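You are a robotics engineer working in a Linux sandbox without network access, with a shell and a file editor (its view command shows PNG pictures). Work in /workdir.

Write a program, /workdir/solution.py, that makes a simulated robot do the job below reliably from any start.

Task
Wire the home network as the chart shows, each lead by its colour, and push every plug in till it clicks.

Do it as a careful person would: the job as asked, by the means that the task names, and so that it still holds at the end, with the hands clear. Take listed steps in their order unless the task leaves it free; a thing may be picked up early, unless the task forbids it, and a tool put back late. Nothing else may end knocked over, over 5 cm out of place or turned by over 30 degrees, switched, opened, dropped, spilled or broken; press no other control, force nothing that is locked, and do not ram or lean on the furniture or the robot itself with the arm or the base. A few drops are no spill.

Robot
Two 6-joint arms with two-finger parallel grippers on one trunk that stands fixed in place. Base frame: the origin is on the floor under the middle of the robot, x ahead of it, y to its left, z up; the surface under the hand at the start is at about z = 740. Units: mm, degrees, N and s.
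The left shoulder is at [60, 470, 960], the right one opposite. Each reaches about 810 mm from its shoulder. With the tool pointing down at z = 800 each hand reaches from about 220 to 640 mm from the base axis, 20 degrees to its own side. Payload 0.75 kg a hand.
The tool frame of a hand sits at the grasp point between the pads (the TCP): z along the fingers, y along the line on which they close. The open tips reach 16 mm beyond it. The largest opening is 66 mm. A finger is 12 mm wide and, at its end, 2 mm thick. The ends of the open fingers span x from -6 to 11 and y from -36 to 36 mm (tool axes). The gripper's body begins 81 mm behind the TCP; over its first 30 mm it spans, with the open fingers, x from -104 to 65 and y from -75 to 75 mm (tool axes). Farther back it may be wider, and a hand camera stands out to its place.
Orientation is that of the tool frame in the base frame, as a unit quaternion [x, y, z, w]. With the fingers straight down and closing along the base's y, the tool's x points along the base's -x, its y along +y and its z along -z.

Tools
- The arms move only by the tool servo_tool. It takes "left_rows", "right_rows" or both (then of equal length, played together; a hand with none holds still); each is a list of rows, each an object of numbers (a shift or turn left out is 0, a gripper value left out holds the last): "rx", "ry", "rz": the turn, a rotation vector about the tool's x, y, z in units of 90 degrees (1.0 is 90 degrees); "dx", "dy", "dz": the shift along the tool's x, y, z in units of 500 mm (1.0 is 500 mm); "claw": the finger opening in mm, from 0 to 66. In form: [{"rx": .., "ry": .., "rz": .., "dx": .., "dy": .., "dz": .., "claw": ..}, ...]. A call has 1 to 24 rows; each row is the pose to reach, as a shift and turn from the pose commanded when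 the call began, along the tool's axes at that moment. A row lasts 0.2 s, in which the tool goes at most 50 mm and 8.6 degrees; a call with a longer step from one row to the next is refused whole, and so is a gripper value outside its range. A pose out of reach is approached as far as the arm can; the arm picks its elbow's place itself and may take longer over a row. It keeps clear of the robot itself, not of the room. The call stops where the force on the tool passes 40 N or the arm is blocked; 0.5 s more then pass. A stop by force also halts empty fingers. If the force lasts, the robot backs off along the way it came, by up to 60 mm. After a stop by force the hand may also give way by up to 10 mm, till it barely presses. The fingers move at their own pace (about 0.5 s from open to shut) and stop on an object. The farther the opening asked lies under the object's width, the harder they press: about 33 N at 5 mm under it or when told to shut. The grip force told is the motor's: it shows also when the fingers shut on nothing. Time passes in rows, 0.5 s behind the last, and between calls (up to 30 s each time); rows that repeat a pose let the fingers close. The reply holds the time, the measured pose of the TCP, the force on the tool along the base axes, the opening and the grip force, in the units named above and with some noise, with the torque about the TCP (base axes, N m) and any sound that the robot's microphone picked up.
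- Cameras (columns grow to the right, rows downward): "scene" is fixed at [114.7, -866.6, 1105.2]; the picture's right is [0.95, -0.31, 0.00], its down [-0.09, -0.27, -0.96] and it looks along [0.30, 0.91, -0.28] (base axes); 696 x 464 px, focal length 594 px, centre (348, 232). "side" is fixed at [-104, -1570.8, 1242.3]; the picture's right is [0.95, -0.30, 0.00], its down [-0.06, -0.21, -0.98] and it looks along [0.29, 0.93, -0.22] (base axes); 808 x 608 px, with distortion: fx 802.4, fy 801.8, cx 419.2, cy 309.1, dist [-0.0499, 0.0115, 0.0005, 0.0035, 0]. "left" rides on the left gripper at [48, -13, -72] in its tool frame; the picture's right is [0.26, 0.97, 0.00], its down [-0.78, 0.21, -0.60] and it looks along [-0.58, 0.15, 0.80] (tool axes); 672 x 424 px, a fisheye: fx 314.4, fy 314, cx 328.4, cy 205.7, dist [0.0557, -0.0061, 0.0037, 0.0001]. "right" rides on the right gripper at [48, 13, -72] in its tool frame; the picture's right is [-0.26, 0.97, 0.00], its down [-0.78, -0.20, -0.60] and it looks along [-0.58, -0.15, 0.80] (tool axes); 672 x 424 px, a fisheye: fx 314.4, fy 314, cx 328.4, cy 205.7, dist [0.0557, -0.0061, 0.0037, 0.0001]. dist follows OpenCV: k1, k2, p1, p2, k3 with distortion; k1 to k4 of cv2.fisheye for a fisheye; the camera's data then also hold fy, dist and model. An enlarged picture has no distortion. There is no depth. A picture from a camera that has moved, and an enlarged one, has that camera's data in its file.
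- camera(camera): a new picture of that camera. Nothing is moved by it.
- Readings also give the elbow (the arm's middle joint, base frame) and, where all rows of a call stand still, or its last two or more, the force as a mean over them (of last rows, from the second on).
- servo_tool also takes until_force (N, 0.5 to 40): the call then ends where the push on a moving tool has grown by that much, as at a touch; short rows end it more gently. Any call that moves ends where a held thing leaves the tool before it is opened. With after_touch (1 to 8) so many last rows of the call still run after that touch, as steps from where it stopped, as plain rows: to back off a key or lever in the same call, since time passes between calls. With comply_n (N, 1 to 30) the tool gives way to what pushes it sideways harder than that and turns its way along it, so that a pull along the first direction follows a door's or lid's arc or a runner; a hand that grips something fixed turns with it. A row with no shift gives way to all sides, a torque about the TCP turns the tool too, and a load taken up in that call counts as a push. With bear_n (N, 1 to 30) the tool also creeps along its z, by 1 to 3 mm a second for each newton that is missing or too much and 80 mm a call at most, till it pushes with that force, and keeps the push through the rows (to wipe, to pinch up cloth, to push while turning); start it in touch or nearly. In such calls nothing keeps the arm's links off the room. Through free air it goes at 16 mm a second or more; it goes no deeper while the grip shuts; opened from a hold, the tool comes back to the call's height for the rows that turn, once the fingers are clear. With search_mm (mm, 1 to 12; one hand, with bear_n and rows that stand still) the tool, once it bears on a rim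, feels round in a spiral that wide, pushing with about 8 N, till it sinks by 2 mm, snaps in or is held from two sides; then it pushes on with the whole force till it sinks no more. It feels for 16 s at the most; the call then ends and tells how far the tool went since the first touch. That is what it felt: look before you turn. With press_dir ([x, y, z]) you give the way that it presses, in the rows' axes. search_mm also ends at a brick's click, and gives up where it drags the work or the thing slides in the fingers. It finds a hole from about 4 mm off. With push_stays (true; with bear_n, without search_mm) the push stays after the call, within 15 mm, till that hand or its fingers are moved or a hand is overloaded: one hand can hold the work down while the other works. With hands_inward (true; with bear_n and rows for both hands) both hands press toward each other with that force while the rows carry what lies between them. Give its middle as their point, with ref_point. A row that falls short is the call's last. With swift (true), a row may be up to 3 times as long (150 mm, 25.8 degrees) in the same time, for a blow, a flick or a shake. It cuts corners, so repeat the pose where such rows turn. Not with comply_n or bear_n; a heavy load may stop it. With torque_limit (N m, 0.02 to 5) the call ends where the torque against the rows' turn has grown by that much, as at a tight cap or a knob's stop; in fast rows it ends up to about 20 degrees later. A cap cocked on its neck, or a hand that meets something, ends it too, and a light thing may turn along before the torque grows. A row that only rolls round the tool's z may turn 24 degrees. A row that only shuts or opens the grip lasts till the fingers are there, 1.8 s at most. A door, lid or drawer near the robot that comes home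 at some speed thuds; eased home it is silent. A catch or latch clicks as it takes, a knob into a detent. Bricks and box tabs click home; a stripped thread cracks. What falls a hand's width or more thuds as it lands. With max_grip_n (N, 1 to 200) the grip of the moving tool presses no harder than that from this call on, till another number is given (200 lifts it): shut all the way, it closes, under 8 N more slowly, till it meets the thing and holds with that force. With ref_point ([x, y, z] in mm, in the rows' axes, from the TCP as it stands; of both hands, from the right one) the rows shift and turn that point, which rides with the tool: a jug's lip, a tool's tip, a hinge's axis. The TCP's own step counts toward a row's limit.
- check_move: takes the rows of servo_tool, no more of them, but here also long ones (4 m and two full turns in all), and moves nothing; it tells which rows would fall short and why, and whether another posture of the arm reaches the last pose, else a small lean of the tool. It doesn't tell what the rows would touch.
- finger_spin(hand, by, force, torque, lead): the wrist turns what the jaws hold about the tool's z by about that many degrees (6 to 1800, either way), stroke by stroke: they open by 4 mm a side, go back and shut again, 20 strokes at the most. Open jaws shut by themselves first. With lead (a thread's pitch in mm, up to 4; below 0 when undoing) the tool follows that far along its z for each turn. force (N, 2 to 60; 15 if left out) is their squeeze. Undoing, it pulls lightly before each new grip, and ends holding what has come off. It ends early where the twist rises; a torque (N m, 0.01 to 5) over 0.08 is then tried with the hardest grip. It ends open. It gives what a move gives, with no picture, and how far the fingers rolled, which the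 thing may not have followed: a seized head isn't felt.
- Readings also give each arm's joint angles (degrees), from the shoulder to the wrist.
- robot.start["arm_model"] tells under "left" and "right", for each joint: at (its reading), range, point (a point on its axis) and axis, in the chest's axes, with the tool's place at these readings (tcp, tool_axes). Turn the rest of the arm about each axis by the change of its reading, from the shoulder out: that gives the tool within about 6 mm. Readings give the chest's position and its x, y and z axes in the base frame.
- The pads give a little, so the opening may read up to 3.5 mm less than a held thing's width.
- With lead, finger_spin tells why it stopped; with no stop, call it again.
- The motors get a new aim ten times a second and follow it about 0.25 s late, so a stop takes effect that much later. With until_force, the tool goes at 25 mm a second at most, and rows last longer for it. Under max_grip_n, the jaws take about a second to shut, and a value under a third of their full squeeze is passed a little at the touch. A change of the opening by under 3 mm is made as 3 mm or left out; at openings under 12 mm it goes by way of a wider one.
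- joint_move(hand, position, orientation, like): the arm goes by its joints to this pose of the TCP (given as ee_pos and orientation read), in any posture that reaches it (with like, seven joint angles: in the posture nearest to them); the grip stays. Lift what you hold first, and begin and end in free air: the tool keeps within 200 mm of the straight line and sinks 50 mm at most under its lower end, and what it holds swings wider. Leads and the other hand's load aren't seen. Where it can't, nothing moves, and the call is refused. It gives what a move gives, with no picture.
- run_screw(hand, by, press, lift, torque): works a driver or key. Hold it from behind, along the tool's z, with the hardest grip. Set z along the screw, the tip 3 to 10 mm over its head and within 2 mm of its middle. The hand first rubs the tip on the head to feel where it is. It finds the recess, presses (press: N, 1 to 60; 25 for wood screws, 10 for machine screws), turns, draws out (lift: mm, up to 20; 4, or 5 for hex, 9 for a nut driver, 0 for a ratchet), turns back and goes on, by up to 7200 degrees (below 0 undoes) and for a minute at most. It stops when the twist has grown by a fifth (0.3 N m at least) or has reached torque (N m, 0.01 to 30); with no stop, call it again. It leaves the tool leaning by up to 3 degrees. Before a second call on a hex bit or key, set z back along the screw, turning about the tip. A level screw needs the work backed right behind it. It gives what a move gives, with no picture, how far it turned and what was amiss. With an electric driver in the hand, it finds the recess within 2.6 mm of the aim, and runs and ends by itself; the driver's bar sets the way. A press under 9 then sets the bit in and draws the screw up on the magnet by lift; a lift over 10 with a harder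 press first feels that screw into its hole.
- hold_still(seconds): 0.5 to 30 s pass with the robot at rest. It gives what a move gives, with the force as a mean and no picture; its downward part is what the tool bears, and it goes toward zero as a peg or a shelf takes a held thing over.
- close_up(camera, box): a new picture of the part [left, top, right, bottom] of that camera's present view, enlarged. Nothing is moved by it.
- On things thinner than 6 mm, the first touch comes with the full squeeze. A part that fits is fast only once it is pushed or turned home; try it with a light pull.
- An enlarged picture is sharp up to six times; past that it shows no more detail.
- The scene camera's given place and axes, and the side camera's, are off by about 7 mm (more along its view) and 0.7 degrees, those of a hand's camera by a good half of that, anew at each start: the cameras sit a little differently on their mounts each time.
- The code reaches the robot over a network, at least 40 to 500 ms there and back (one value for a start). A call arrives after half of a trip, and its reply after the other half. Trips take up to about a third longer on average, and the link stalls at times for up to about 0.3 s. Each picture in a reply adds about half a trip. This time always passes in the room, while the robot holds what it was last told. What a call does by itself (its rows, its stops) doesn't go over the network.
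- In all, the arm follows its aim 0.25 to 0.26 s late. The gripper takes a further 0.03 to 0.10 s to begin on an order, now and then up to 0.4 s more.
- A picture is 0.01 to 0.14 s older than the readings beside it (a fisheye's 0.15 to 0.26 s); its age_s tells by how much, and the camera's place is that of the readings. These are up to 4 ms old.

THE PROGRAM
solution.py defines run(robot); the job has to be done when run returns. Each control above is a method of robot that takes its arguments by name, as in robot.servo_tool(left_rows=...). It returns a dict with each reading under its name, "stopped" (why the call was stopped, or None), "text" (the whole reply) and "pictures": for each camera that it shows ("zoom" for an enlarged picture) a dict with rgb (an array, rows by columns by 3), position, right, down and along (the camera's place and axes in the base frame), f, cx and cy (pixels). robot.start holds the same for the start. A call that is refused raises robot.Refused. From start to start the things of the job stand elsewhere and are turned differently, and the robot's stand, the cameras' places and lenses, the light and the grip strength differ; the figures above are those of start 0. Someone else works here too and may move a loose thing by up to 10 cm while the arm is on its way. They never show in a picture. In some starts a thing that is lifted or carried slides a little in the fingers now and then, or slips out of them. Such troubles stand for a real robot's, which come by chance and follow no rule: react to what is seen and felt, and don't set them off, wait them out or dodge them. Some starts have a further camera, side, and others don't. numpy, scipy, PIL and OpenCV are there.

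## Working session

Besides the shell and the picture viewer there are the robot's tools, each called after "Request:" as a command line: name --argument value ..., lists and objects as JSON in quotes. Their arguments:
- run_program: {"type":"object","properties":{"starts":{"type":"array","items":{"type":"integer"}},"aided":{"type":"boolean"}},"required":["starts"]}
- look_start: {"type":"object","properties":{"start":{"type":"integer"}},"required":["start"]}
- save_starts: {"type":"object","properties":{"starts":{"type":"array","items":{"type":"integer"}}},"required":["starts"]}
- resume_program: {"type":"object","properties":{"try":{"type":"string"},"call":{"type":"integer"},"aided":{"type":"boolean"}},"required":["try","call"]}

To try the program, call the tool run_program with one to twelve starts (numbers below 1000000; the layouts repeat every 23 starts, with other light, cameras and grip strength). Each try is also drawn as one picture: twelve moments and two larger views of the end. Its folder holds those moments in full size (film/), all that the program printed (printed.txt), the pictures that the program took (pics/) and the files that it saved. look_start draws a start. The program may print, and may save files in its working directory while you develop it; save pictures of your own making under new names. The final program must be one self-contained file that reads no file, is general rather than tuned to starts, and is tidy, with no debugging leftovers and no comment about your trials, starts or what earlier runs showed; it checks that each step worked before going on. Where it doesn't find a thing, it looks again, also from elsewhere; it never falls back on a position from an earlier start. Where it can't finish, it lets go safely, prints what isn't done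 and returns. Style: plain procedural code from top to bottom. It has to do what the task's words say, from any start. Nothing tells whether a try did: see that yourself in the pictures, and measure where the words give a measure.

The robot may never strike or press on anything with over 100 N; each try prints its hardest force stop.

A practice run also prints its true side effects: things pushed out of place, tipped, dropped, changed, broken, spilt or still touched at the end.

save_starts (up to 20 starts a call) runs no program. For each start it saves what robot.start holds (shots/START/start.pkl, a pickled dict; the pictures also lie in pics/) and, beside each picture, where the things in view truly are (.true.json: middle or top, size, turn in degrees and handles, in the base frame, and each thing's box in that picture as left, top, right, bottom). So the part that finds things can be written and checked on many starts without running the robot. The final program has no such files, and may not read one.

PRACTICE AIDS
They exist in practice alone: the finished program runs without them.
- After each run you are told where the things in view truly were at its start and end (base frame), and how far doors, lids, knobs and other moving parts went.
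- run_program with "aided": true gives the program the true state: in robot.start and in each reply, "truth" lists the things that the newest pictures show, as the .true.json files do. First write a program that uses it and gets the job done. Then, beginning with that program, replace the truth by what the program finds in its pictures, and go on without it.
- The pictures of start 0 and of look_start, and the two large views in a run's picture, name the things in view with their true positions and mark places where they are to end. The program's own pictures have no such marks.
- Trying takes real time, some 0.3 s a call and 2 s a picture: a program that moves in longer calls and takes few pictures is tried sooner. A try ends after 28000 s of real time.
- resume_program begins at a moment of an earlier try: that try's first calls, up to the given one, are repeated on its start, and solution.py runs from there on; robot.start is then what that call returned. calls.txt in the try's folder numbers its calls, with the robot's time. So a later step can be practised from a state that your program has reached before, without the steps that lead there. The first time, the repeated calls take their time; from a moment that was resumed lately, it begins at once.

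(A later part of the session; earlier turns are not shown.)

```bash
cd /workdir && cat src/f_arm.py
```

```text
TABLE_HEIGHT = 740.0
CARRY_HEIGHT = 80.0
FREE_HEIGHT = 120.0


def note(hand, reply):
    name = hand["name"]
    hand["read"] = (Rotation.from_quat(reply[name + "_orientation"]).as_matrix(), np.array(reply[name + "_ee_pos"], float))
    hand["gap"] = reply[name + "_finger_gap"]
    hand["force"] = np.array(reply[name + "_force"], float)
    hand["clicked"] |= any(word in str(reply.get("heard", "")) for word in ("snap", "click"))


def make_hand(robot, name):
    """What is known of one arm. Its readings give the tool's pose in the row's frame by a turn and a shift.

    These change with the posture; fixes holds those that were seen, each with the tool's pose at the time.
    """
    model = robot.start["arm_model"][name]
    chest = np.array(robot.start["chest position"], float)
    shoulder, elbow, wrist, tcp = (np.array(p, float) for p in (*(model["point"][k] for k in (1, 3, 5)), model["tcp"]))
    hand = {"robot": robot, "name": name, "side": 1 if name == "left" else -1, "shoulder": chest + shoulder,
            "links": np.linalg.norm([elbow - shoulder, wrist - elbow, tcp - wrist], axis=1),
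            "turn": np.eye(3), "shift": np.array([-500.0, 0, -TABLE_HEIGHT]), "fixes": [], "held": None,
            "clicked": False}
    note(hand, robot.start)
    pic = robot.start["pictures"][name]
    hand["mount"] = calibrate_mount(pic, chain(inverse(hand["read"]), given_pose(pic)), hand["gap"])
    return hand


def tool_pose(hand):
    return hand["turn"] @ hand["read"][0], hand["read"][1] + hand["shift"]


def unlike(a, b):
    """How far apart two poses are, a degree counting as 4 mm."""
    return np.linalg.norm(a[1] - b[1]) + 4 * np.linalg.norm(angles(a[0] @ b[0].T))


def recall(hand, pose):
    """Take up the fix that was seen nearest to a tool pose."""
    if hand["fixes"]:
        _, hand["turn"], hand["shift"] = min(hand["fixes"], key=lambda fix: unlike(fix[0], pose))


def bears(hand):
    return hand["force"][2] > 5


def lookout(hand, x, y, z, pitch, yaw=0):
    """A tool pose given in the base frame, y toward the hand's own side and yaw away from it, in the row's frame."""
    return hand["turn"] @ tool_axes(pitch, -yaw * hand["side"]), np.array([x, y * hand["side"], z]) + hand["shift"]


def strain(hand, pose):
    """How awkward a tool pose is for the arm; infinite where it is out of reach."""
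    R, p = hand["turn"].T @ pose[0], pose[1] - hand["shift"]
    upper, fore, last = hand["links"]
    span = p - last * R[:, 2] - hand["shoulder"]
    length = np.linalg.norm(span)
    slack = upper + fore - length
    if slack < 14 or length < 150 or span[0] < 40:
        return np.inf
    side = unit(np.cross(Z, span))
    dip = np.degrees(np.arccos((fore ** 2 + length ** 2 - upper ** 2) / (2 * fore * length)))
    forearm = turn(side * dip) @ span / length
    M = np.c_[np.cross(side, forearm), side, forearm].T @ R
    roll, bend, spin = np.degrees([np.arctan2(M[1, 2], M[0, 2]), np.arccos(M[2, 2]), np.arctan2(M[2, 1], -M[2, 0])])
    if abs(spin) > 163 or abs(roll) > 135 or bend > 115:
        return np.inf
    return (max(0, 55 - slack) / 25) ** 2 + (max(0, 24 - bend) / 12) ** 2 + (max(0, abs(roll) - 70) / 30) ** 2


def send(hand, rows, **options):
    reply = hand["robot"].servo_tool(**{hand["name"] + "_rows": rows}, **options)
    note(hand, reply)
    return reply


def follow(hand, ends, pace, **options):
    """Move the tool in one call through the ends (shift and turn, in the row's axes). False where it was stopped."""
    R = tool_pose(hand)[0]
    rows, last = [], np.zeros(6)
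    for end in ends:
        count = int(max(1, np.ceil(np.linalg.norm((end - last)[:3]) / pace), np.ceil(np.linalg.norm((end - last)[3:]) / 6)))
        for x in np.linspace(last, end, count + 1)[1:]:
            rows.append(dict(zip(("dx", "dy", "dz", "rx", "ry", "rz"), np.r_[x[:3] @ R / 500, x[3:] @ R / 90].tolist())))
        last = end
    return len(rows) < 24 and not send(hand, rows + rows[-1:], **options)["stopped"]


def nudge(hand, shift, spin=(0, 0, 0), pace=30.0):
    """Shift and turn the tool, both given in the row's axes. False where it was stopped."""
    parts = int(max(np.linalg.norm(shift) / pace, np.linalg.norm(spin) / 6) / 22) + 1
    return all(follow(hand, [np.r_[shift, spin] / parts], pace) for _ in range(parts))


def offset_to(hand, pose):
    R, p = tool_pose(hand)
    return pose[1] - p, angles(pose[0] @ R.T)


def go(hand, pose, within, tries=3, pace=30.0):
    """Bring the tool near a pose, making up for the joints' give, or down till it bears. False where it was stopped."""
    for k in range(tries):
        shift, spin = offset_to(hand, pose)
        if bears(hand) and shift[2] < 1:
            break
        if np.linalg.norm(spin) < max(1.0, within / 3):
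            if np.linalg.norm(shift) < within:
                break
            spin = spin * (k == 0)
        if not nudge(hand, shift, spin, pace):
            return False
    return True


def swing(hand, shift, spin, back):
    """A small move that arrives from the side back. The joints' friction then leaves the same lag each time."""
    pace = max(9.0, np.linalg.norm(shift + back) / 12)
    return follow(hand, [np.r_[shift + back, spin], np.r_[shift, spin]], pace)


def approach(hand, pose, back, within, tries=4):
    """Bring the tool exactly to a pose that is near, arriving from the side back. False where it met something."""
    for k in range(tries):
        shift, spin = offset_to(hand, pose)
        askew = k == 0 or np.linalg.norm(spin) > 1.3
        if not askew and np.linalg.norm(shift) < within:
            break
        if not swing(hand, shift, spin * askew, back) or np.linalg.norm(hand["force"]) > 16:
            return False
    return True


def travel(hand, pose, height, within=6.0, pace=40.0):
    """Go to a pose without sinking under height on the way there. False where it was stopped."""
    R, p = tool_pose(hand)
    if p[2] < height - 12 and not go(hand, (R, np.r_[p[:2], height]), 12, 2, min(pace, 20)):
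        return False
    recall(hand, pose)
    if pose[1][2] < height - 12 and not go(hand, (pose[0], np.r_[pose[1][:2], height]), 12, 2, pace):
        return False
    return go(hand, pose, within, 3, pace)


def outward(hand):
    """The level way from the shoulder to the tool."""
    return (hand["read"][1] - hand["shoulder"]) * [1, 1, 0]


def give(hand, force):
    """How far a force on the tool pushes it off its command, as the joints are soft."""
    arm = outward(hand)
    axes, reach = np.array([unit(np.cross(Z, arm)), unit(arm), Z]), np.linalg.norm(arm) / 550
    softness = np.array([[3.0 * reach ** 2, 0, 0], [0, 0.9, 0.9 * reach], [0, 0.9 * reach, 1.7 * reach ** 2]])
    return axes.T @ softness @ axes @ force


def unload(hand):
    """Take back the part of the command that only strains the arm against what the tool bears on."""
    for _ in range(4):
        if np.linalg.norm(hand["force"]) < 8 and not bears(hand):
            break
        nudge(hand, 0.8 * give(hand, hand["force"]), pace=12)


def set_fingers(hand, opening):
    send(hand, [{"claw": float(opening)}] * 3)


def take_picture(hand, around=None, size=200):
    """A picture of the hand's camera, or an enlarged one around a point of the row's frame."""
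    if around is None:
        hand["lens"] = hand["robot"].camera(camera=hand["name"])["pictures"][hand["name"]]
        return hand["lens"]
    h, w = hand["lens"]["rgb"].shape[:2]
    uv = project(hand["lens"], chain(tool_pose(hand), hand["mount"]), around)
    left, top = np.clip(uv - size / 2, 0, [w - size, h - size]).astype(int).tolist()
    return hand["robot"].close_up(camera=hand["name"], box=[left, top, left + size, top + size])["pictures"]["zoom"]


def hand_view(hand, pic):
    camera = chain(tool_pose(hand), hand["mount"])
    mask = finger_mask(pic, hand["mount"], hand["gap"] + 1.2 * (hand["gap"] < 18), 1.5)
    return make_view(pic, camera, mask, table_pixels(pic, camera))


def row_mask(hand, pic):
    """What hides the row in a picture: the fingers, the held plug and whatever has a lead's colour."""
    mask = finger_mask(pic, hand["mount"], hand["gap"]).astype(np.uint8)
    rgb = cv2.blur(pic["rgb"], (3, 3)).astype(np.float32)
    mask |= (rgb.min(2) < 0.27 * rgb.max(2)) & (rgb.max(2) > 90)
    if hand["held"] is not None:
        R, p = chain(inverse(hand["mount"]), hand["held"])
        for x0, x1, half in ((BODY_BACK, BODY_FRONT, BODY_HALF), (0, NOSE_TIP, 5), (-60, 0, 4.5)):
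            corners = np.array([[x, y, z] for x in (x0, x1) for y in (-half, half) for z in (-half, half)])
            fill_hull(mask, pic, corners @ R.T + p)
    return grow(mask, 1.5 * pic["f"] / 314)


def look(hand, filled, around=None, size=200, least=30, doubt=None):
    """Take a picture, and an enlarged one if asked, and correct the tool's pose on the row where that is seen."""
    pics = [take_picture(hand)]
    if around is not None:
        pics.append(take_picture(hand, around, size))
    tool = tool_pose(hand)
    if doubt is None:
        known = min(unlike(fix[0], tool) for fix in hand["fixes"])
        doubt = min(1.2 + known / 70 + tool[1][2] / 130, 6) * np.repeat([1, 0.28], 3)
    prior = chain(tool, hand["mount"])
    camera, hits, share = locate([(pic, row_mask(hand, pic)) for pic in pics], prior, np.array(doubt, float), filled)
    located = hits >= least and share > 0.6
    if located:
        R, p = chain(camera, inverse(hand["mount"]))
        hand["turn"], hand["shift"] = R @ hand["read"][0].T, p - hand["read"][1]
        hand["fixes"] = [fix for fix in hand["fixes"] if unlike(fix[0], (R, p)) > 30]
        hand["fixes"].append(((R, p), hand["turn"], hand["shift"]))
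    return pics, located


def park(hand):
    """Open fingers, high up on the hand's own side."""
    travel(hand, lookout(hand, 290, 310, 1000, 0), FREE_HEIGHT, 15, 45)
    if hand["gap"] < 60:
        set_fingers(hand, 66)


def find_row(hands):
    """Find where the row of devices stands, for each hand in turn."""
    doubt = (30, 90, 10, 3, 3, 3)
    for hand in hands:
        park(hand)
    for hand in hands:
        for place in ((340, 90, 900, 30), (320, 200, 920, 25), (300, 40, 950, 25), (360, 140, 860, 32)):
            travel(hand, lookout(hand, *place), FREE_HEIGHT, 12)
            located = look(hand, [], least=110, doubt=doubt)[1]
            if located:
                break
        park(hand)
        if not located:
            return False
        hands[-1]["shift"] = hand["shift"]
        doubt = (12, 12, 10, 3, 3, 3)
    return True


def chart_order(pic, camera):
    """The colours of the eight coloured lead ends on the chart, from left to right; None where they don't show."""
    y, z = np.arange(480, -480, -1.5)[None], np.arange(250, 50, -2.0)[:, None]
    votes = {}
    for slope in (-0.08, 0, 0.08):
        plane = np.stack(np.broadcast_arrays(190 + 0.45 * z, y, z + slope * y), -1)
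        img = cv2.blur(sample(pic["rgb"], project(pic, camera, plane), outside=0).astype(np.float32), (1, 3)) + 8
        paper = cv2.morphologyEx(img, cv2.MORPH_CLOSE, np.ones((1, 15), np.uint8))
        r, g, b = np.moveaxis(img / paper, 2, 0)
        ink = np.array([np.minimum(r, g) - b, b - np.maximum(r, g), 1.5 * (g - np.maximum(r, b)), r - np.maximum(g, b)])
        strength = ink.max(0) * (paper.min(2) > 0.6 * paper.max(2))
        peaks = (strength > 0.16) & (strength == cv2.dilate(strength, np.ones((1, 11), np.uint8)))
        for line, ends in zip(ink.argmax(0), peaks):
            if np.bincount(line[ends], minlength=4).tolist() == [2] * 4:
                order = tuple(COLOURS[1 + k] for k in line[ends])
                votes[order] = votes.get(order, 0) + 1
    best = max(votes, key=votes.get, default=None)
    return best if best and votes[best] >= max(5, 0.8 * sum(votes.values())) else None


def read_chart(hands):
    """For each lead colour its sockets. The chart lists the sockets in the row's own order; white takes the first."""
    for place in ((400, 190, 1020, 58, 22), (440, 100, 1040, 50, 0), (430, 120, 980, 62, 10)):
        for hand in hands:
            travel(hand, lookout(hand, *place), FREE_HEIGHT, 15)
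            pic = take_picture(hand)
            order = chart_order(pic, chain(tool_pose(hand), hand["mount"]))
            park(hand)
            if order:
                return {c: [k for k, end in enumerate(("white",) + order) if end == c] for c in COLOURS}
    return None
```

```bash
cd /workdir && cat src/a_geom.py src/b_finger.py src/c_row.py
```

```text
import cv2
import numpy as np
from scipy.ndimage import gaussian_filter1d
from scipy.spatial.transform import Rotation

X, Y, Z = np.eye(3)
DOWN = np.diag([-1.0, 1.0, -1.0])


def unit(v):
    v = np.asarray(v, float)
    return v / np.maximum(np.linalg.norm(v, axis=-1, keepdims=True), 1e-9)


def turn(degrees):
    return Rotation.from_rotvec(degrees, degrees=True).as_matrix()


def angles(R):
    return Rotation.from_matrix(R).as_rotvec(degrees=True)


def orthonormal(R):
    u, _, vt = np.linalg.svd(R)
    return u @ vt


def tool_axes(pitch, yaw=0.0):
    """Fingers straight down, swung forward by pitch, then turned about the vertical by yaw."""
    return turn(Z * yaw) @ turn(-Y * pitch) @ DOWN


def shifted(pose, x):
    """A pose (axes, place) after a shift x[:3] and a turn x[3:] about its own origin."""
    return turn(x[3:]) @ pose[0], pose[1] + x[:3]


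def chain(a, b):
    return a[0] @ b[0], a[0] @ b[1] + a[1]


def inverse(a):
    return a[0].T, -a[0].T @ a[1]


def jacobian(f, x, eps=1e-3):
    r = f(x)
    return r, np.stack([(f(x + eps * e) - r) / eps for e in np.eye(len(x))], -1)


def least_squares(f, x, rounds):
    for _ in range(rounds):
        r, J = jacobian(f, x)
        x = x - np.linalg.solve(J.T @ J + 1e-6 * np.eye(len(x)), J.T @ r)
    return x


def pixels(pic, Q):
    """Pixels of points given in the camera's own axes."""
    x, y, z = Q[..., 0], Q[..., 1], Q[..., 2]
    if pic.get("model") == "fisheye":
        r = np.hypot(x, y) + 1e-9
        t = np.arctan2(r, z)
        s = t * np.polyval(list(pic["dist"][::-1]) + [1], t * t) / r
    else:
        s = 1 / np.maximum(z, 1e-3)
    return np.stack([pic["f"] * x * s + pic["cx"] - 0.5, pic.get("fy", pic["f"]) * y * s + pic["cy"] - 0.5], -1)


def project(pic, pose, P):
    return pixels(pic, (np.asarray(P, float) - pose[1]) @ pose[0])


def rays(pic, uv):
    """Unit rays of pixels, in the camera's own axes."""
    a = (uv[..., 0] + 0.5 - pic["cx"]) / pic["f"]
    b = (uv[..., 1] + 0.5 - pic["cy"]) / pic.get("fy", pic["f"])
    if pic.get("model") != "fisheye":
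        return unit(np.stack([a, b, np.ones_like(a)], -1))
    r = np.hypot(a, b) + 1e-9
    t = r
    for _ in range(12):
        t = r / np.polyval(list(pic["dist"][::-1]) + [1], t * t)
    return np.stack([a / r * np.sin(t), b / r * np.sin(t), np.cos(t)], -1)


def sample(img, uv, mode=cv2.INTER_LINEAR, outside=None):
    m = uv.reshape(-1, uv.shape[-2], 2).astype(np.float32)
    border = cv2.BORDER_REPLICATE if outside is None else cv2.BORDER_CONSTANT
    out = cv2.remap(img, m[..., 0], m[..., 1], mode, borderMode=border, borderValue=outside or 0)
    return out.reshape(uv.shape[:-1] + img.shape[2:])


def find_edges(img, uv, normal, polarity, reach, blur=1.0):
    """Offset along each normal to the best edge within reach, and its strength."""
    s = np.arange(-reach - 3, reach + 3.01, 0.5)
    along = np.c_[-normal[:, 1], normal[:, 0]]
    line = uv[:, None] + s[None, :, None] * normal[:, None]
    profile = sum(sample(img, line + k * along[:, None]) for k in (-1, 0, 1)) / 3
    g = gaussian_filter1d(profile, 2 * blur, axis=1, order=1) * 2
    polarity = np.broadcast_to(polarity, len(uv))[:, None]
    if g.ndim == 3:
        g = np.sqrt((g ** 2).mean(2)) * (g.mean(2) * polarity >= 0)
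    else:
        g = np.where(polarity == 0, abs(g), g * polarity)
    peak = (g >= np.roll(g, 1, 1)) & (g > np.roll(g, -1, 1)) & (abs(s) <= reach)
    score = np.where(peak, g * np.exp(-0.5 * (s / reach) ** 2), 0)
    k = np.clip(score.argmax(1), 1, len(s) - 2)
    i = np.arange(len(k))
    a, b, c = g[i, k - 1], g[i, k], g[i, k + 1]
    offset = s[k] + 0.5 * np.clip(0.5 * (a - c) / np.minimum(a - 2 * b + c, -1e-6), -1, 1)
    return offset, np.where(score[i, k] > 0, b, 0)


def fill_hull(mask, pic, Q):
    """Paint the outline of the convex body with corners Q (camera axes) into mask."""
    d = unit(Q)
    mid = unit(d.mean(0))
    e1 = unit(np.cross(mid, Y))
    flat = np.c_[d @ e1, d @ np.cross(mid, e1)] / np.maximum(d @ mid, 0.05)[:, None]
    hull = Q[cv2.convexHull(flat.astype(np.float32), returnPoints=False)[:, 0]]
    f = np.linspace(0, 1, 8)[None, :, None]
    ring = (hull[:, None] * (1 - f) + np.roll(hull, -1, 0)[:, None] * f).reshape(-1, 3)
    if pic.get("model") != "fisheye":
        ring[:, 2] = np.maximum(ring[:, 2], 2)
    cv2.fillPoly(mask, [np.round(np.clip(pixels(pic, ring), -9000, 9000)).astype(np.int32)], 1)


def grow(mask, radius):
    k = 2 * int(round(radius)) + 1
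    return cv2.dilate(mask.astype(np.uint8), cv2.getStructuringElement(cv2.MORPH_ELLIPSE, (k, k))) > 0


# Outline of a finger in the tool frame (y from its inner face): from, to, samples, side of the picture it faces.
FINGER_EDGES = [((9.7, 4.39, 11), (16.85, 20.2, -25), 16, 1),
                ((6.4, -0.07, 16.2), (1.4, -0.07, 16.2), 5, -1),
                ((-3.5, 0.61, 9), (-21.55, 5.66, -40), 16, -1)]
FINGER_PARTS = [[(8.7, 0, 16.3), (8.7, 2.2, 16.3), (-0.9, 0, 16.3), (-0.9, 2.2, 16.3), (-29, 7.6, -60),
                 (19, 4, -38), (19.5, 26, -38), (-29, 30, -60)],
                [(19, 3, -38), (19, 30, -38), (26, 5, -47), (26, 32, -47), (27, 32, -57), (27, 6, -57),
                 (22, 32, -72), (20, 6, -72), (-29, 7.6, -60), (-29, 8, -72), (-29, 32, -72)]]


def given_pose(pic):
    axes = np.array([pic["right"], pic["down"], pic["along"]], float).T
    return orthonormal(axes), np.array(pic["position"], float)


def finger_outline(pic, mount, gap):
    places, normals = [], []
    for side in (-1, 1):
        for a, b, count, facing in FINGER_EDGES:
            P = np.linspace(a, b, count)
            P[:, 1] = side * (P[:, 1] + gap / 2)
            uv = project(pic, mount, P)
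            d = unit(project(pic, mount, P + 0.5 * unit(P[-1] - P[0])) - uv)
            places.append(uv)
            normals.append(np.c_[d[:, 1], -d[:, 0]] * facing * side)
    return np.vstack(places), np.vstack(normals)


def calibrate_mount(pic, mount, gap):
    """The camera's true place on the hand, from the outline of the fingers."""
    img = 100 * np.log(cv2.cvtColor(pic["rgb"], cv2.COLOR_RGB2GRAY).astype(np.float32) + 40)
    x = np.zeros(6)
    for reach in (30, 15, 6, 3, 2):
        uv, n = finger_outline(pic, shifted(mount, x), gap)
        offset, strength = find_edges(img, uv, n, 1, reach)
        found = uv + n * offset[:, None]

        def miss(x):
            return ((finger_outline(pic, shifted(mount, x), gap)[0] - found) * n).sum(1) / max(reach / 6, 0.3)

        for _ in range(4):
            w = (strength > 8) / np.sqrt(1 + miss(x) ** 2)
            x = least_squares(lambda x: np.r_[miss(x) * w, x / [3, 3, 4, 0.3, 0.3, 0.3]], x, 1)
    return shifted(mount, x)


def finger_mask(pic, mount, gap, margin=3):
    """Where the picture shows the hand's own fingers, or nothing at all."""
    mask = np.zeros(pic["rgb"].shape[:2], np.uint8)
    for side in (-1, 1):
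        for part in FINGER_PARTS:
            P = np.array(part, float)
            P[:, 1] = side * (P[:, 1] + gap / 2)
            fill_hull(mask, pic, (P - mount[1]) @ mount[0])
    mask = grow(mask, margin * pic["f"] / 314)
    if pic.get("model") == "fisheye":
        v, u = np.mgrid[:mask.shape[0], :mask.shape[1]]
        mask |= np.hypot(u - pic["cx"], v - pic["cy"]) > 1.18 * pic["f"]
    return mask


# The row of devices. Its frame is the frame of the whole job: x = 0 on the fronts, y = 0 in the middle of the
# router, z = 0 on the table.
SOCKET_NAMES = ["modem LINE", "modem LAN", "router WAN", "router 1", "router 2", "router 3",
                "backup drive", "phone adapter", "doorbell hub"]
SOCKET_Z = 33.0
SOCKETS = np.array([[0, y, SOCKET_Z] for y in (240, 180, 75, 25, -25, -75, -180, -285, -385)])
ON_DARK_CASE = np.array([0, 0, 1, 1, 1, 1, 1, 0, 0], bool)
CASES = [(325, 395, 56), (145, 275, 61.6), (-110, 110, 61.6), (-222.5, -137.5, 76.7), (-325, -245, 61.6),
         (-425, -345, 61.6)]
CASE_FRONT, CASE_BACK, CASE_BOTTOM, CASE_ROUNDING = 0.5, 85.0, 12.4, 3.2


def socket_marks(pic, pose, mask):
    """Dark holes in lighter frames, seen on the plane of the fronts."""
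    y, z = np.arange(620, -620, -1.0), np.arange(150, -80, -1.0)
    uv = project(pic, pose, np.stack(np.broadcast_arrays(0.0, y[None], z[:, None]), -1))
    grey = cv2.cvtColor(pic["rgb"], cv2.COLOR_RGB2GRAY).astype(np.float32)
    img = np.log(sample(grey, uv) + 25)
    seen = sample((~mask).astype(np.uint8), uv, cv2.INTER_NEAREST, 0)

    def mean(w, h, right=0, down=0):
        return np.roll(cv2.blur(img, (w, h)), (-down, -right), (0, 1))

    frame = np.array([mean(3, 9, -9), mean(3, 9, 9), mean(13, 3, 0, -7), mean(13, 3, 0, 7)])
    collar = np.array([mean(5, 9, -7), mean(5, 9, 7), mean(9, 3, 0, -6), mean(9, 3, 0, 6)])
    score = np.maximum(frame.min(0) - mean(9, 5) - 0.5 * np.ptp(frame, axis=0),
                       collar.min(0) - mean(3, 3) - np.ptp(collar, axis=0))
    score *= cv2.erode(seen, np.ones((15, 19), np.uint8), borderValue=0)
    i, j = np.nonzero((score == cv2.dilate(score, np.ones((15, 15), np.uint8))) & (score > 0.12))
    best = np.argsort(-score[i, j])[:14]
    i, j = i[best], j[best]
    dark = np.minimum(mean(3, 9, -15), mean(3, 9, 15))[i, j] - frame.mean(0)[i, j] < -0.15
    return np.c_[y[j], z[i]], uv[i, j], score[i, j], dark


def match_sockets(pic, pose, mask, doubt):
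    """The few camera poses that best explain the socket marks."""
    yz, uv, score, dark = socket_marks(pic, pose, mask)
    fits = dark[:, None] == ON_DARK_CASE[None]

    def expected(x):
        return project(pic, shifted(pose, x), SOCKETS)

    matches = []
    for mark, socket in zip(*np.nonzero(fits)):
        if abs(yz[mark, 0] - SOCKETS[socket, 1]) > 3 * doubt[1] + 70 or abs(yz[mark, 1] - SOCKET_Z) > 85:
            continue
        marks, sockets, x = [mark], [socket], np.zeros(6)
        x[1] = SOCKETS[socket, 1] - yz[mark, 0]

        def miss(x):
            return np.r_[(expected(x)[sockets] - uv[marks]).ravel() / 1.5, x / doubt]

        while True:
            x = least_squares(miss, x, 3)
            u, J = jacobian(expected, x)
            known = np.diag(doubt ** -2) + np.einsum("kia,kib->ab", J[sockets], J[sockets]) / 1.5 ** 2
            spread = J @ np.linalg.inv(known) @ J.transpose(0, 2, 1) + 4 * np.eye(2)
            d = uv[:, None] - u[None]
            far = np.einsum("aki,kij,akj->ak", d, np.linalg.inv(spread), d)
            far[~fits] = far[marks] = far[:, sockets] = 99
            if far.min() > 9:
                break
            a, k = np.unravel_index(far.argmin(), far.shape)
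            marks.append(a)
            sockets.append(k)
        total = (20 * np.minimum(score[marks], 0.5) + 4).sum() - (miss(x) ** 2).sum()
        matches.append((total, x))
    best = []
    for total, x in sorted(matches, key=lambda m: -m[0]):
        if total > 0 and len(best) < 3 and all(np.linalg.norm(x[:3] - other[:3]) > 8 for other in best):
            best.append(x)
    return [shifted(pose, x) for x in best]


def row_edges(eye, filled):
    """Samples on the row's visible edges: place, direction, outward normal, polarity, weight, spread."""
    out = []

    def add(a, b, count, normal, polarity, weight, spread, rounding=0.0):
        P, t = np.linspace(a, b, count), unit(np.subtract(b, a))
        n = np.tile(normal, (count, 1))
        if rounding:
            n = unit(np.cross(t, P - eye))
            n *= np.sign(n @ normal)[:, None]
        out.append(np.c_[P + rounding * n, np.tile(t, (count, 1)), n, np.tile([polarity, weight, spread], (count, 1))])

    for k, (_, y, z) in enumerate(SOCKETS):
        rings = [(11.15, 9.15, -1, 1.0) if ON_DARK_CASE[k] else (11.15, 9.15, 1, 0.7)]
        if k > 0 and k not in filled:
            rings.append((6.5, 4.5, 1, 1.0))
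        for w, h, polarity, weight in rings:
            for s in (-1, 1):
                if k not in filled or s > 0:
                    add((0, y - w + 2, z + s * h), (0, y + w - 2, z + s * h), 5, s * Z, polarity, weight, 0.3)
                if k not in filled:
                    add((0, y + s * w, z - h + 2), (0, y + s * w, z + h - 2), 4, s * Y, polarity, weight, 0.3)
    r, m = CASE_ROUNDING, 7
    front, back, bottom = CASE_FRONT + r, CASE_BACK - r, CASE_BOTTOM
    for y0, y1, top in CASES:
        count = int((y1 - y0) / 13)
        add((front, y0 + m, bottom + r), (front, y1 - m, bottom + r), count, -X - Z, 0, 0.3, 0.5, r)
        if eye[2] > top + 8:
            add((back, y0 + m, top - r), (back, y1 - m, top - r), count, X + Z, 0, 0.6, 0.5, r)
        for y, s in ((y0 + r, -1), (y1 - r, 1)):
            beside = (eye[1] - y) * s
            if beside < -2:
                add((front, y, bottom + m), (front, y, top - m), 5, s * Y - X, 0, 0.6, 0.5, r)
                if eye[2] > top + 8:
                    add((m, y, top - r), (back - m, y, top - r), 6, s * Y + Z, 0, 0.6, 0.5, r)
            if beside > 28:
                add((back, y, bottom + m), (back, y, top - m), 4, s * Y + X, 0, 0.6, 0.5, r)
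    E = np.vstack(out)
    d = E[:, :3] - eye
    for y0, y1, top in CASES:
        a, b = ([2, y0 + 2, 14] - eye) / d, ([CASE_BACK - 2, y1 - 2, top - 2] - eye) / d
        enter, leave = np.minimum(a, b).max(1), np.maximum(a, b).min(1)
        E[(enter < leave) & (enter < 0.97), 10] = 0
    E = E[E[:, 10] > 0]
    return E[:, :3], E[:, 3:6], E[:, 6:9], E[:, 9], E[:, 10], E[:, 11]


def in_view(mask, uv, border=4):
    h, w = mask.shape
    u, v = np.round(uv).astype(int).T
    ok = (u > border) & (u < w - 1 - border) & (v > border) & (v < h - 1 - border)
    ok[ok] = ~mask[v[ok], u[ok]]
    return ok


def fit_row(shots, pose, prior, doubt, filled, reaches):
    """Refine a camera pose on the row's edges in its shots (picture, mask).

    Gives the pose, the number of edge samples that fit and their share.
    """
    hits, share = 0, 0.0
    for reach in reaches:
        P, T, N, polarity, weight, spread = row_edges(pose[1], filled)
        samples = []
        for pic, mask in shots:
            zoom = pic["f"] / 314
            uv = project(pic, pose, P)
            t = unit(project(pic, pose, P + 0.2 * T) - uv)
            n = np.c_[t[:, 1], -t[:, 0]]
            scale = ((project(pic, pose, P + 0.2 * N) - uv) * n).sum(1) / 0.2
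            n *= np.sign(scale)[:, None]
            ok = in_view(mask, uv) & ((P - pose[1]) @ pose[0][:, 2] > 10) & ((abs(scale) > 0.6) | (polarity == 0))
            if ok.sum() < 4:
                continue
            offset, strength = find_edges(pic["rgb"].astype(np.float32), uv[ok], n[ok], polarity[ok],
                                          reach * zoom, 0.8 * zoom ** 0.5)
            near = np.clip(200 / np.linalg.norm(P[ok] - pose[1], axis=1), 0, 1)
            trust = weight[ok] * near * np.clip(strength / 6, 0, 1) * (strength > 2)
            samples.append((pic, P[ok], n[ok], uv[ok] + n[ok] * offset[:, None], trust, spread[ok] * zoom ** 0.6))
        if sum(len(s[1]) for s in samples) < 12:
            return pose, 0, 0.0
        trust = np.concatenate([s[4] for s in samples])

        def miss(x):
            return np.concatenate([((project(pic, shifted(pose, x), Q) - found) * n).sum(1) / width
                                   for pic, Q, n, found, _, width in samples]) / max(1, reach / 2)

        def stray(x):
            R, p = shifted(pose, x)
            return np.r_[p - prior[1], angles(R @ prior[0].T)] / doubt

        x = np.zeros(6)
        for _ in range(3):
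            w = 0.5 * trust / np.sqrt(1 + miss(x) ** 2)
            x = least_squares(lambda x: np.r_[miss(x) * w, stray(x)], x, 1)
        good = (abs(miss(x)) < 2.2) & (trust > 0)
        hits, share = int(good.sum()), float(good.mean())
        pose = shifted(pose, x)
    return pose, hits, share


def locate(shots, prior, doubt, filled):
    """The camera's pose in the row's frame: the best of the guesses, each refined on the edges."""
    guesses = [prior] + match_sockets(shots[0][0], prior, shots[0][1], doubt)
    guesses += [(prior[0], prior[1] + reach * doubt[2] * np.array(way)) for reach in (1, -1, 2, -2)
                for way in ((1, 1, 0), (1, -1, 0), (0, 0, 1), (1, 0, 0), (0, 1, 0))]
    fits = [fit_row(shots[:1], guess, prior, doubt, filled, (8, 5, 3, 2)) for guess in guesses]
    best = max(fits, key=lambda fit: fit[1] * fit[2])
    return fit_row(shots, best[0], prior, doubt, filled, (2, 1.5))
```

```bash
cd /workdir && cat src/d_colour.py src/e_plug.py; cat dev/debug.py; cat dev/f.sh dev/sum.py
```

```text
COLOURS = ["white", "yellow", "blue", "green", "red"]


def lead_strengths(rgb, table):
    """For each lead colour a picture that is near 0 on the table and near 1 on that lead; and the brightness."""
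    img = rgb.astype(np.float32)
    wood = img[table & (img[..., 0] > img[..., 1]) & (img[..., 1] > 1.08 * img[..., 2])]
    if len(wood) < 500:
        wood = img[table] if table.any() else img.reshape(-1, 3)
    wood = np.median(wood[wood[:, 1] >= np.median(wood[:, 1])], axis=0) + 1
    r, g, b = np.moveaxis(img / wood, 2, 0)
    headroom = float(np.clip((255 / wood[2] - 1) / 0.9, 0.22, 1))
    gain = 1 / max(headroom, 0.6)
    lead = {"white": np.minimum(b - r, 2.5 * (r - 0.42 * b)) / (0.55 * headroom),
            "yellow": np.maximum(np.minimum(r, g) - b - 2.2 * np.maximum(r - g, 0), -0.05) * gain / 0.62,
            "blue": np.minimum(b - 1.6 * r, 1.6 * (b - g)) * gain / 1.1 + 0.15,
            "green": np.minimum(g - r, 2.0 * (g - b)) * gain / 0.65,
            "red": (r - np.maximum(g, b)) * gain / 0.7}
    return lead, np.maximum(np.maximum(r, g), b)


# A plug in its own frame: x toward the nose, z up.
BODY_BACK, BODY_FRONT, BODY_HALF, BODY_ROUNDING = -14.0, 12.0, 7.5, 2.0
BOOT_END, BOOT_RADII = -24.0, (4.75, 3.0)
NOSE_TIP = 24.0
NOSE_TIPS = {colour: NOSE_TIP - 3 * (colour == "white") for colour in COLOURS}


def plug_outline(eye):
    """Samples on the outline of body and boot as seen from eye: place, direction and outward normal."""
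    r = BODY_ROUNDING
    half = np.array([(BODY_FRONT - BODY_BACK) / 2, BODY_HALF, BODY_HALF]) - r
    middle = X * (BODY_FRONT + BODY_BACK) / 2
    out = []
    for t, a, b in ((X, Y, Z), (Y, Z, X), (Z, X, Y)):
        length = half @ t - 0.5
        for u, v in ((a, b), (-a, b), (a, -b), (-a, -b)):
            centre = middle + half * (u + v)
            n = unit(np.cross(t, centre - eye))
            n *= np.sign(n @ (u + v))
            if min(n @ u, n @ v) > -0.03:
                s = np.linspace(-length, length, int(length) + 1)[:, None]
                out.append(np.c_[centre + r * n + s * t, np.tile(np.r_[t, n], (len(s), 1))])
    slope = (BOOT_RADII[0] - BOOT_RADII[1]) / (BODY_BACK - BOOT_END)
    lean = slope * (eye[0] - BODY_BACK + BOOT_RADII[0] / slope) / np.hypot(eye[1], eye[2])
    if abs(lean) < 0.95:
        for side in (-1, 1):
            phi = np.arctan2(eye[2], eye[1]) + side * np.arccos(lean)
            n = np.array([0, np.cos(phi), np.sin(phi)])
            P = np.linspace(X * BODY_BACK + BOOT_RADII[0] * n, X * BOOT_END + BOOT_RADII[1] * n, 9)[1:-1]
            out.append(np.c_[P, np.tile(np.r_[unit(P[0] - P[-1]), unit(n - slope * X)], (len(P), 1))])
    E = np.vstack(out)
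    E = E[~meets_plug(eye, E[:, :3] + 0.8 * E[:, 6:])]
    return E[:, :3], E[:, 3:6], E[:, 6:]


def meets_plug(eye, P):
    """Whether the sight lines from eye through the points P meet the body, the boot or the lead's first bit."""
    d = P - eye
    d[abs(d) < 1e-6] = 1e-6
    half = BODY_HALF - 0.4 * BODY_ROUNDING
    a, b = ([BODY_BACK + 0.5, -half, -half] - eye) / d, ([BODY_FRONT - 0.5, half, half] - eye) / d
    hit = np.minimum(a, b).max(1) < np.maximum(a, b).min(1)
    x = np.linspace(BODY_BACK, BOOT_END - 20, 32)
    radius = np.interp(x, [BOOT_END - 1, BOOT_END, BODY_BACK], [2.5, BOOT_RADII[1], BOOT_RADII[0]])
    across = np.linalg.norm(np.cross((x[:, None] * X - eye)[None], unit(d)[:, None]), axis=2)
    return hit | (across < radius).any(1)


def fit_plug(views, colour, plug, prior, doubt, reaches):
    """Refine a plug's pose on its outline in the views. Gives the pose and the share of the outline that fits.

    The doubt about the prior is given along and about the prior's own axes, the reaches in mm.
    """
    share = 0.0
    for reach in reaches:
        samples = []
        for view in views:
            pic, camera = view["pic"], view["camera"]
            local = chain(inverse(plug), camera)
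            P, T, N = plug_outline(local[1])
            uv = project(pic, local, P)
            t = unit(project(pic, local, P + 0.2 * T) - uv)
            n = np.c_[t[:, 1], -t[:, 0]]
            scale = ((project(pic, local, P + 0.2 * N) - uv) * n).sum(1) / 0.2
            n *= np.sign(scale)[:, None]
            scale = float(np.median(abs(scale)))
            ok = in_view(view["mask"], uv)
            if ok.sum() < 8:
                continue
            P, uv, n = P[ok], uv[ok], n[ok]
            blur = max(0.8, 0.25 * scale)
            offset, strength = find_edges(view["hue"][colour], uv, n, -1, max(reach * scale, 1.5), blur)
            strength = np.clip((strength * np.hypot(blur, 1.2) - 0.04) / 0.08, 0, 1)
            samples.append((pic, camera, P, n, uv + n * offset[:, None], strength, scale))
        if not samples:
            return plug, 0.0
        spread = np.concatenate([np.full(len(s[2]), max(reach / 5, 0.15, 0.3 / s[6])) for s in samples])
        strength = np.concatenate([s[5] for s in samples])
        leeway = np.concatenate([np.full(len(s[2]), 0.3 + 0.9 / s[6]) for s in samples])

        def miss(x):
            back = inverse(shifted(plug, x))
            return np.concatenate([((project(pic, chain(back, camera), P) - found) * n).sum(1) / scale
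                                   for pic, camera, P, n, found, _, scale in samples]) / spread

        def stray(x):
            R, p = chain(inverse(prior), shifted(plug, x))
            return np.r_[p, angles(R)] / doubt

        x = np.zeros(6)
        for _ in range(3):
            w = 0.5 * strength / np.sqrt(1 + miss(x) ** 2)
            x = least_squares(lambda x: np.r_[miss(x) * w, stray(x)], x, 1)
        share = float((strength * (abs(miss(x)) * spread < leeway)).mean())
        plug = shifted(plug, x)
    return plug, share


def plug_score(view, colour, plug, shifts):
    """How well the plug, moved by each of the shifts, explains the lead's colour in the view."""
    R, p = plug
    P, _, N = plug_outline(R.T @ (view["camera"][1] - p))
    boot = np.linspace(X * (BODY_BACK - 4), X * (BOOT_END - 8), 6)
    nose = np.array([[x, y, 4.0] for x in (NOSE_TIP - 2, NOSE_TIP + 3) for y in (-3, 0, 3)])
    points = np.vstack([P - 1.6 * N, P + 1.6 * N, boot, nose]) @ R.T + p
    uv = project(view["pic"], view["camera"], points[None] + shifts[:, None])
    value = sample(view["presence"][colour], uv, outside=0.4)
    k = len(P)
    return (value[:, :k].mean(1) - value[:, k:2 * k].mean(1)
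            + 0.25 * (value[:, 2 * k:-len(nose)].mean(1) - value[:, -len(nose):].mean(1)))


def make_view(pic, camera, mask, table):
    """A picture with its camera's pose and the lead colours found in it."""
    lead, brightness = lead_strengths(pic["rgb"], table & ~mask)
    zoom = pic["f"] / 314
    soft = {c: cv2.GaussianBlur(lead[c], (0, 0), 0.7 * zoom ** 0.5) for c in COLOURS}
    coloured = {c: soft[c] > 0.35 for c in COLOURS[1:]}
    soft["white"][grow(coloured["blue"] | coloured["green"], 2 * zoom ** 0.5)] = 0
    presence = {}
    for c in COLOURS:
        unknown = mask | np.any([m for k, m in coloured.items() if k != c], axis=0)
        presence[c] = np.where(unknown, np.float32(0.4), np.clip((soft[c] - 0.15) / 0.5, 0, 1))
    hue = {c: lead[c] * (2.0 if c in ("white", "blue") else 1.3) / (brightness + 0.15) for c in COLOURS}
    return {"pic": pic, "camera": camera, "mask": mask, "hue": hue, "soft": soft, "presence": presence}


def table_pixels(pic, camera, depth=235):
    """The pixels that look onto the table in front of the row, up to a depth from it."""
    h, w = pic["rgb"].shape[:2]
    d = rays(pic, np.stack(np.meshgrid(np.arange(0, w, 4.0), np.arange(0, h, 4.0)), -1)) @ camera[0].T
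    P = camera[1] - d * (camera[1][2] / np.minimum(d[..., 2:], -1e-3))
    on = (P[..., 0] > -depth) & (P[..., 0] < -15) & (abs(P[..., 1]) < 600)
    return cv2.resize(on.astype(np.uint8), (w, h), interpolation=cv2.INTER_NEAREST) > 0


def find_plugs(view, colour):
    """The plugs of a colour that lie on the table in this view, best first: pose and score."""
    pic, camera = view["pic"], view["camera"]
    x, y = np.arange(-330.0, -14.0), np.round(camera[1][1]) + np.arange(-400.0, 400.0)
    grid = np.stack(np.broadcast_arrays(x[:, None], y[None], BODY_HALF), -1)
    uv = project(pic, camera, grid)
    top = sample(np.where(view["mask"], 0, np.clip(view["soft"][colour], 0, 0.7) / 0.7), uv, outside=0)
    top[np.linalg.norm(grid - camera[1], axis=2) > min(2.6 * camera[1][2], 420) + 40] = 0
    blob = cv2.GaussianBlur(top, (0, 0), 4.5)
    thick = blob - 0.7 * cv2.GaussianBlur(top, (0, 0), 14)
    i, j = np.nonzero((thick == cv2.dilate(thick, np.ones((13, 13), np.uint8))) & (blob > 0.45) & (thick > 0.25))
    shifts = np.array([[a, b, 0] for a in np.arange(-7.5, 8, 1.5) for b in np.arange(-7.5, 8, 1.5)])
    arc = np.array([turn(Z * yaw) @ X * 27 for yaw in range(-70, 71, 4)])
    found = []
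    for k in np.argsort(-thick[i, j])[:6]:
        best = (-1, None)
        for yaw in range(0, 360, 10):
            plug = (turn(Z * yaw), grid[i[k], j[k]])
            score = plug_score(view, colour, plug, shifts)
            if score.max() > best[0]:
                best = (score.max(), (plug[0], plug[1] + shifts[score.argmax()]))
        plug, share = fit_plug([view], colour, best[1], best[1], np.array([5, 5, 0.7, 2, 2, 15]), (2.5, 1.5, 1.0))
        runs_on = sample(view["presence"][colour], project(pic, camera, arc @ plug[0].T + plug[1])[None]).max()
        score = plug_score(view, colour, plug, np.zeros((1, 3)))[0] - 0.5 * max(runs_on - 0.4, 0)
        found.append({"colour": colour, "pose": plug, "share": share, "score": float(score)})
    found.sort(key=lambda f: -f["score"])
    return [f for k, f in enumerate(found)
            if all(np.linalg.norm(f["pose"][1] - g["pose"][1]) > 12 for g in found[:k])]


def passes_under(lower, upper):
    """Given where two leads show in a picture: where the first goes out of sight under the other and comes out again."""
    count, label = cv2.connectedComponents(cv2.dilate(lower.astype(np.uint8), None))
    label = np.where(lower & (np.bincount(label[lower], minlength=count) > 25)[label], label, 0).astype(np.float32)
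    cover = grow(upper, 2) & (label == 0)
    high, low = label, np.where(label > 0, label, count)
    for _ in range(13):
        high, low = np.where(cover, cv2.dilate(high, None), high), np.where(cover, cv2.erode(low, None), low)
    return cover & (high > low)


def lead_pixels(view):
    """For each colour, where its lead shows in front of the row. White lies apart from the rest and is left out."""
    free = table_pixels(view["pic"], view["camera"], 450) & ~view["mask"]
    shown = {colour: (view["soft"][colour] > 0.35) & (colour != "white") for colour in COLOURS}
    for colour in ("green", "red"):
        shown[colour] |= (view["soft"][colour] > 0.15) & (cv2.blur(view["hue"][colour], (3, 3)) > 0.6)
    return [shown[colour] & free for colour in COLOURS]


def layering(views):
    """over[a, b]: whether lead a is seen to lie on lead b."""
    votes = np.zeros((len(COLOURS), len(COLOURS)))
    for shown in map(lead_pixels, views):
        votes += [[a is not b and passes_under(b, a).any() for b in shown] for a in shown]
    return votes > votes.T / 2




# ---- development layer ----
import pickle, time
np.set_printoptions(precision=1,suppress=True,linewidth=220)
DBG=dict(out=None,pics=[],depth=0,t=0,truth=None,O=None,calls=0,events=[])
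def say(*a): print(' '*DBG['depth']+f"[{DBG['calls']}]",*a,file=DBG['out'],flush=True)
def fmt(a):
    if isinstance(a,tuple) and len(a)==2 and getattr(a[0],'shape',0)==(3,3): return f"<{a[1]} {angles(a[0])}>"
    if isinstance(a,dict):
        if 'robot' in a: return a['name']
        if 'colour' in a: return f"{a['colour']}@{a['pose'][1]} h{heading(a['pose']):.0f}"
        if 'along' in a: return str(list(a.values()))
        return '{}'
    if isinstance(a,(list,tuple)): return '['+','.join(fmt(b) for b in a)+']' if len(a)<10 else '[..]'
    if isinstance(a,float): return f'{a:.2f}'
    return str(a)
def wrap(name,after=None,args=True):
    f=globals()[name]
    def g(*a,**k):
        if args: say('>',name,*[fmt(b) for b in a])
        DBG['depth']+=1
        r=f(*a,**k)
        DBG['depth']-=1
        if after: after(r,*a,**k)
        else: say('<',name,fmt(r))
        return r
    globals()[name]=g
def tr_plug(colour,p):
    if not DBG['truth'] or DBG['O'] is None: return ''
    T=[t for t in DBG['truth'] if t['name']==colour+' plug']
    if not T: return ''
    t=min(T,key=lambda t:np.linalg.norm(t['centre']-DBG['O']-p)); return f"TRUE {np.array(t['centre'])-DBG['O']} h{(t['yaw']+270)%360-180} t{t['tilt']}"
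def a_send(r,hand,rows,**k):
    DBG['calls']+=1
    extra=[l for l in r['text'].split('\n') if not l.startswith(('left','right','chest','time','stops so far','stopped in'))]
    d=tool_pose(hand)[0]@[rows[-1].get(n,0)*500 for n in('dx','dy','dz')]
    s=f"nose {nose(hand)} {angles(held_pose(hand)[0])}" if hand['held'] is not None else ''
    say('.',hand['name'][0],'d',d,'at',tool_pose(hand)[1],s,'F',hand['force'],'gap',hand['gap'],{a:b for a,b in k.items() if a!='press_dir'} or '','STOP '+str(r['stopped'])[:110] if r['stopped'] else '',extra or '',np.array(r[hand['name']+'_joint angles'])[4:].astype(int))
def a_pic(r,hand,around=None,size=0):
    DBG['calls']+=1
    p={k:v for k,v in r.items() if k!='rgb'}; p.update(jpg=cv2.imencode('.png',r['rgb'])[1],cam=hand['name'],mount=hand['mount'],gap=hand['gap'],tool=tool_pose(hand),read=hand['read'],held=hand['held'],truth=DBG['truth'],tag=str(DBG['calls']),colour=hand.get('colour'))
    DBG['pics'].append(p)
def a_look(r,hand,*a,**k):
    for p in DBG['pics'][-len(r[0]):]: p['prior']=p['tool']; p['tool']=tool_pose(hand); p['filled']=list(a[0])
    say('look pic',len(DBG['pics'])-len(r[0]),hand['name'],r[1],DBG['loc'],hand['shift'],angles(hand['turn']))
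def a_locate(r,*a): DBG['loc']=(r[1],round(r[2],2))
def a_fit(r,views,colour,*a):
    if views[0]['pic'].get('model')!='fisheye': say('fit pic',len(DBG['pics'])-1,colour,fmt(r[0]),round(r[1],2),tr_plug(colour,r[0][1]) if r[0][1][0]<-20 else '')
def a_held(r,hand,pic): say('held',r,fmt(held_pose(hand)),tr_plug(hand['colour'],held_pose(hand)[1]))
NAMES='wB yB yA bB gB rB bA gA rA'.split()
def a_stock(r,hands,job,closely):
    say('stock',closely,'filled',job['filled'],'missing',[NAMES[k] for k in range(9) if k not in r[0] and k not in job['filled']])
    for k,p in r[0].items(): say('  plug',NAMES[k],fmt(p),round(p['score'],2),round(p['share'],2),tr_plug(p['colour'],p['pose'][1]))
def a_plan(M,job,st,fc):
    S={k:np.array([v]) for k,v in st.items()}; txt=[]
    for i,(k,p) in enumerate(M):
        work_left(job,S); tg=tangle(job,S,k,enclosed(as_complex(job['places'][k]),S['paths']))[0,p]; cv=S['covered'][0,k]
        txt.append(f"{NAMES[k]}{'!' if p==IN_SOCKET else '(%d,%d)'%tuple(SPOTS[p,:2])}"+(f'<T{tg:.1f}>' if tg>1.1 else '')+(f'[{cv:.1f}]' if cv>1.2 else ''))
        S=after_moves(job,S,np.array([k]),np.array([p]),0)
    say('plan',' '.join(txt) or 'None','| over',','.join(COLOURS[a][0]+'/'+COLOURS[b][0] for a,b in zip(*np.nonzero(st['over']))))
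def a_grip(r,views,plug):
    if DBG['depth']>1: say('grip',fmt(r))
class Spy:
    def __init__(s,r):
        s.r=r; s.start=r.start; s.Refused=r.Refused
        if 'RESUME' in globals():
            a=r.camera(camera='left'); b=r.camera(camera='right'); s.start={**r.start,**a,**b}
            s.start['pictures']={**a['pictures'],**b['pictures']}; s.start['truth']=(a.get('truth') or [])+(b.get('truth') or [])
            DBG['O']=np.array(RESUME['O'],float); G=globals(); mj,lk=make_job,look
            def job(*a):
                j=mj(*a); j['filled']=list(RESUME['filled']); return j
            G['make_job']=job; G['look']=lambda h,f,*a,**k:lk(h,f or list(RESUME['filled']),*a,**{**k,**({'least':70} if k.get('least',0)>100 else {})})
            G['read_chart']=lambda h:dict(white=[0],yellow=[1,2],blue=[3,6],green=[4,7],red=[5,8])
            def fr(hands):
                for h in hands:
                    h['fixes']=[((np.array(R),np.array(p)),np.array(t),np.array(sh)) for c,R,p,t,sh in RESUME['fixes'] if c==h['name']]
                    h['shift']=-DBG['O']; recall(h,tool_pose(h))
                return True
            G['find_row']=fr
            ws=work_step; n=[0]
            def step(*a):
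                n[0]+=1; return n[0]>RESUME['steps'] or ws(*a)
            G['work_step']=step
    def __getattr__(s,n):
        def f(**k):
            o=getattr(s.r,n)(**k)
            if o.get('truth'): DBG['truth']=o['truth']
            return o
        return f
wrap('send',a_send,False); wrap('take_picture',a_pic,False); wrap('look',a_look,False); wrap('locate',a_locate,False)
wrap('fit_plug',a_fit,False); wrap('measure_held',a_held,False); wrap('take_stock',a_stock,False); wrap('choose_grip',a_grip,False); wrap('plan_moves',a_plan,False)
for n in ('scout','pick_up','insert','put_down','enter','push_home','view_seat','push_again','unload','drag_back','pull_cord'): wrap(n)
for n in ('fit_to_insert','carries_cord','hover_over','close_on','move_plug'): wrap(n,args=False)
if 'read_chart' not in globals():
    def read_chart(hands): return dict(white=[0],yellow=[1,2],blue=[3,6],green=[4,7],red=[5,8])
else: wrap('read_chart',lambda r,*a:say('chart',r),False)
_run=run
def run(robot):
    DBG['out']=open('log.txt','w')
    for t in robot.start.get('truth') or [] if 'RESUME' not in globals() else []:
        if t['name']=='white lead':
            c=max(t['corners'],key=lambda c:c[0]); DBG['O']=np.array([c[0]-2,c[1]-360,740.])
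    t0=time.process_time()
    try: _run(Spy(robot))
    except Exception:
        import traceback; say('CRASH',traceback.format_exc()); raise
    finally:
        say('cpu',time.process_time()-t0); pickle.dump(dict(pics=DBG['pics'],O=DBG['O']),open('log.pkl','wb'))
f () 
{ 
    awk -v a=$2 -v b=$3 '{ if (match($0,/\[[0-9]+\]/)) {n=substr($0,RSTART+1,RLENGTH-2)+0; if(n>=a&&n<=b) print}}' runs/$1/log.txt | sed -E 's/ at \[[^]]*\]//; s/STOP stopped in row [0-9]+ \((left|right) hand\)://; s/ +/ /g; s/\[[ 0-9-]*\]$//' | grep -v "fit pic" | cut -c1-${4:-150}
}
"""One line per run: moves made, with failures marked."""
import re,glob,sys
for f in [f for a in sys.argv[1:] for f in sorted(glob.glob(f'/workdir/runs/{a}*/log.txt'))]:
    out=[]
    for l in open(f):
        n=re.search(r'\[(\d+)\]',l); n=n[1] if n else ''
        if '] plan' in l: out.append(l.split()[2])
        elif 'stock True' in l: out.append('CLOSE'+l.split('missing')[1].strip().replace("'",''))
        elif 'hover_over None' in l: out.append('HOVER@'+n)
        elif 'close_on False' in l: out.append('GRIP@'+n)
        elif 'carries_cord True' in l: out.append('CORD@'+n)
        elif 'fit_to_insert False' in l: out.append('UNFIT@'+n)
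        elif 'push_home False' in l: out.append('NOCLICK@'+n)
        elif 'enter False' in l: out.append('rim')
        elif '< insert False' in l: out.append('INS@'+n)
        elif 'put_down False' in l: out.append('PUT@'+n)
        elif 'view_seat None' in l: out.append('EMPTY@'+n)
        elif '> push_again' in l: out.append('AGAIN'+l.split()[4]+'@'+n)
        elif 'STOP' in l and 'search_mm' not in l: out.append('STOP@'+n)
        elif '< drag_back' in l: out.append('DRAG'+l.split()[-1][0]+'@'+n)
        elif 'CRASH' in l: out.append('CRASH')
        elif '] cpu' in l: out.append(f'| calls {n} cpu {float(l.split()[-1]):.0f}')
    print(f.split('/')[-2]+':',' '.join(out))
```

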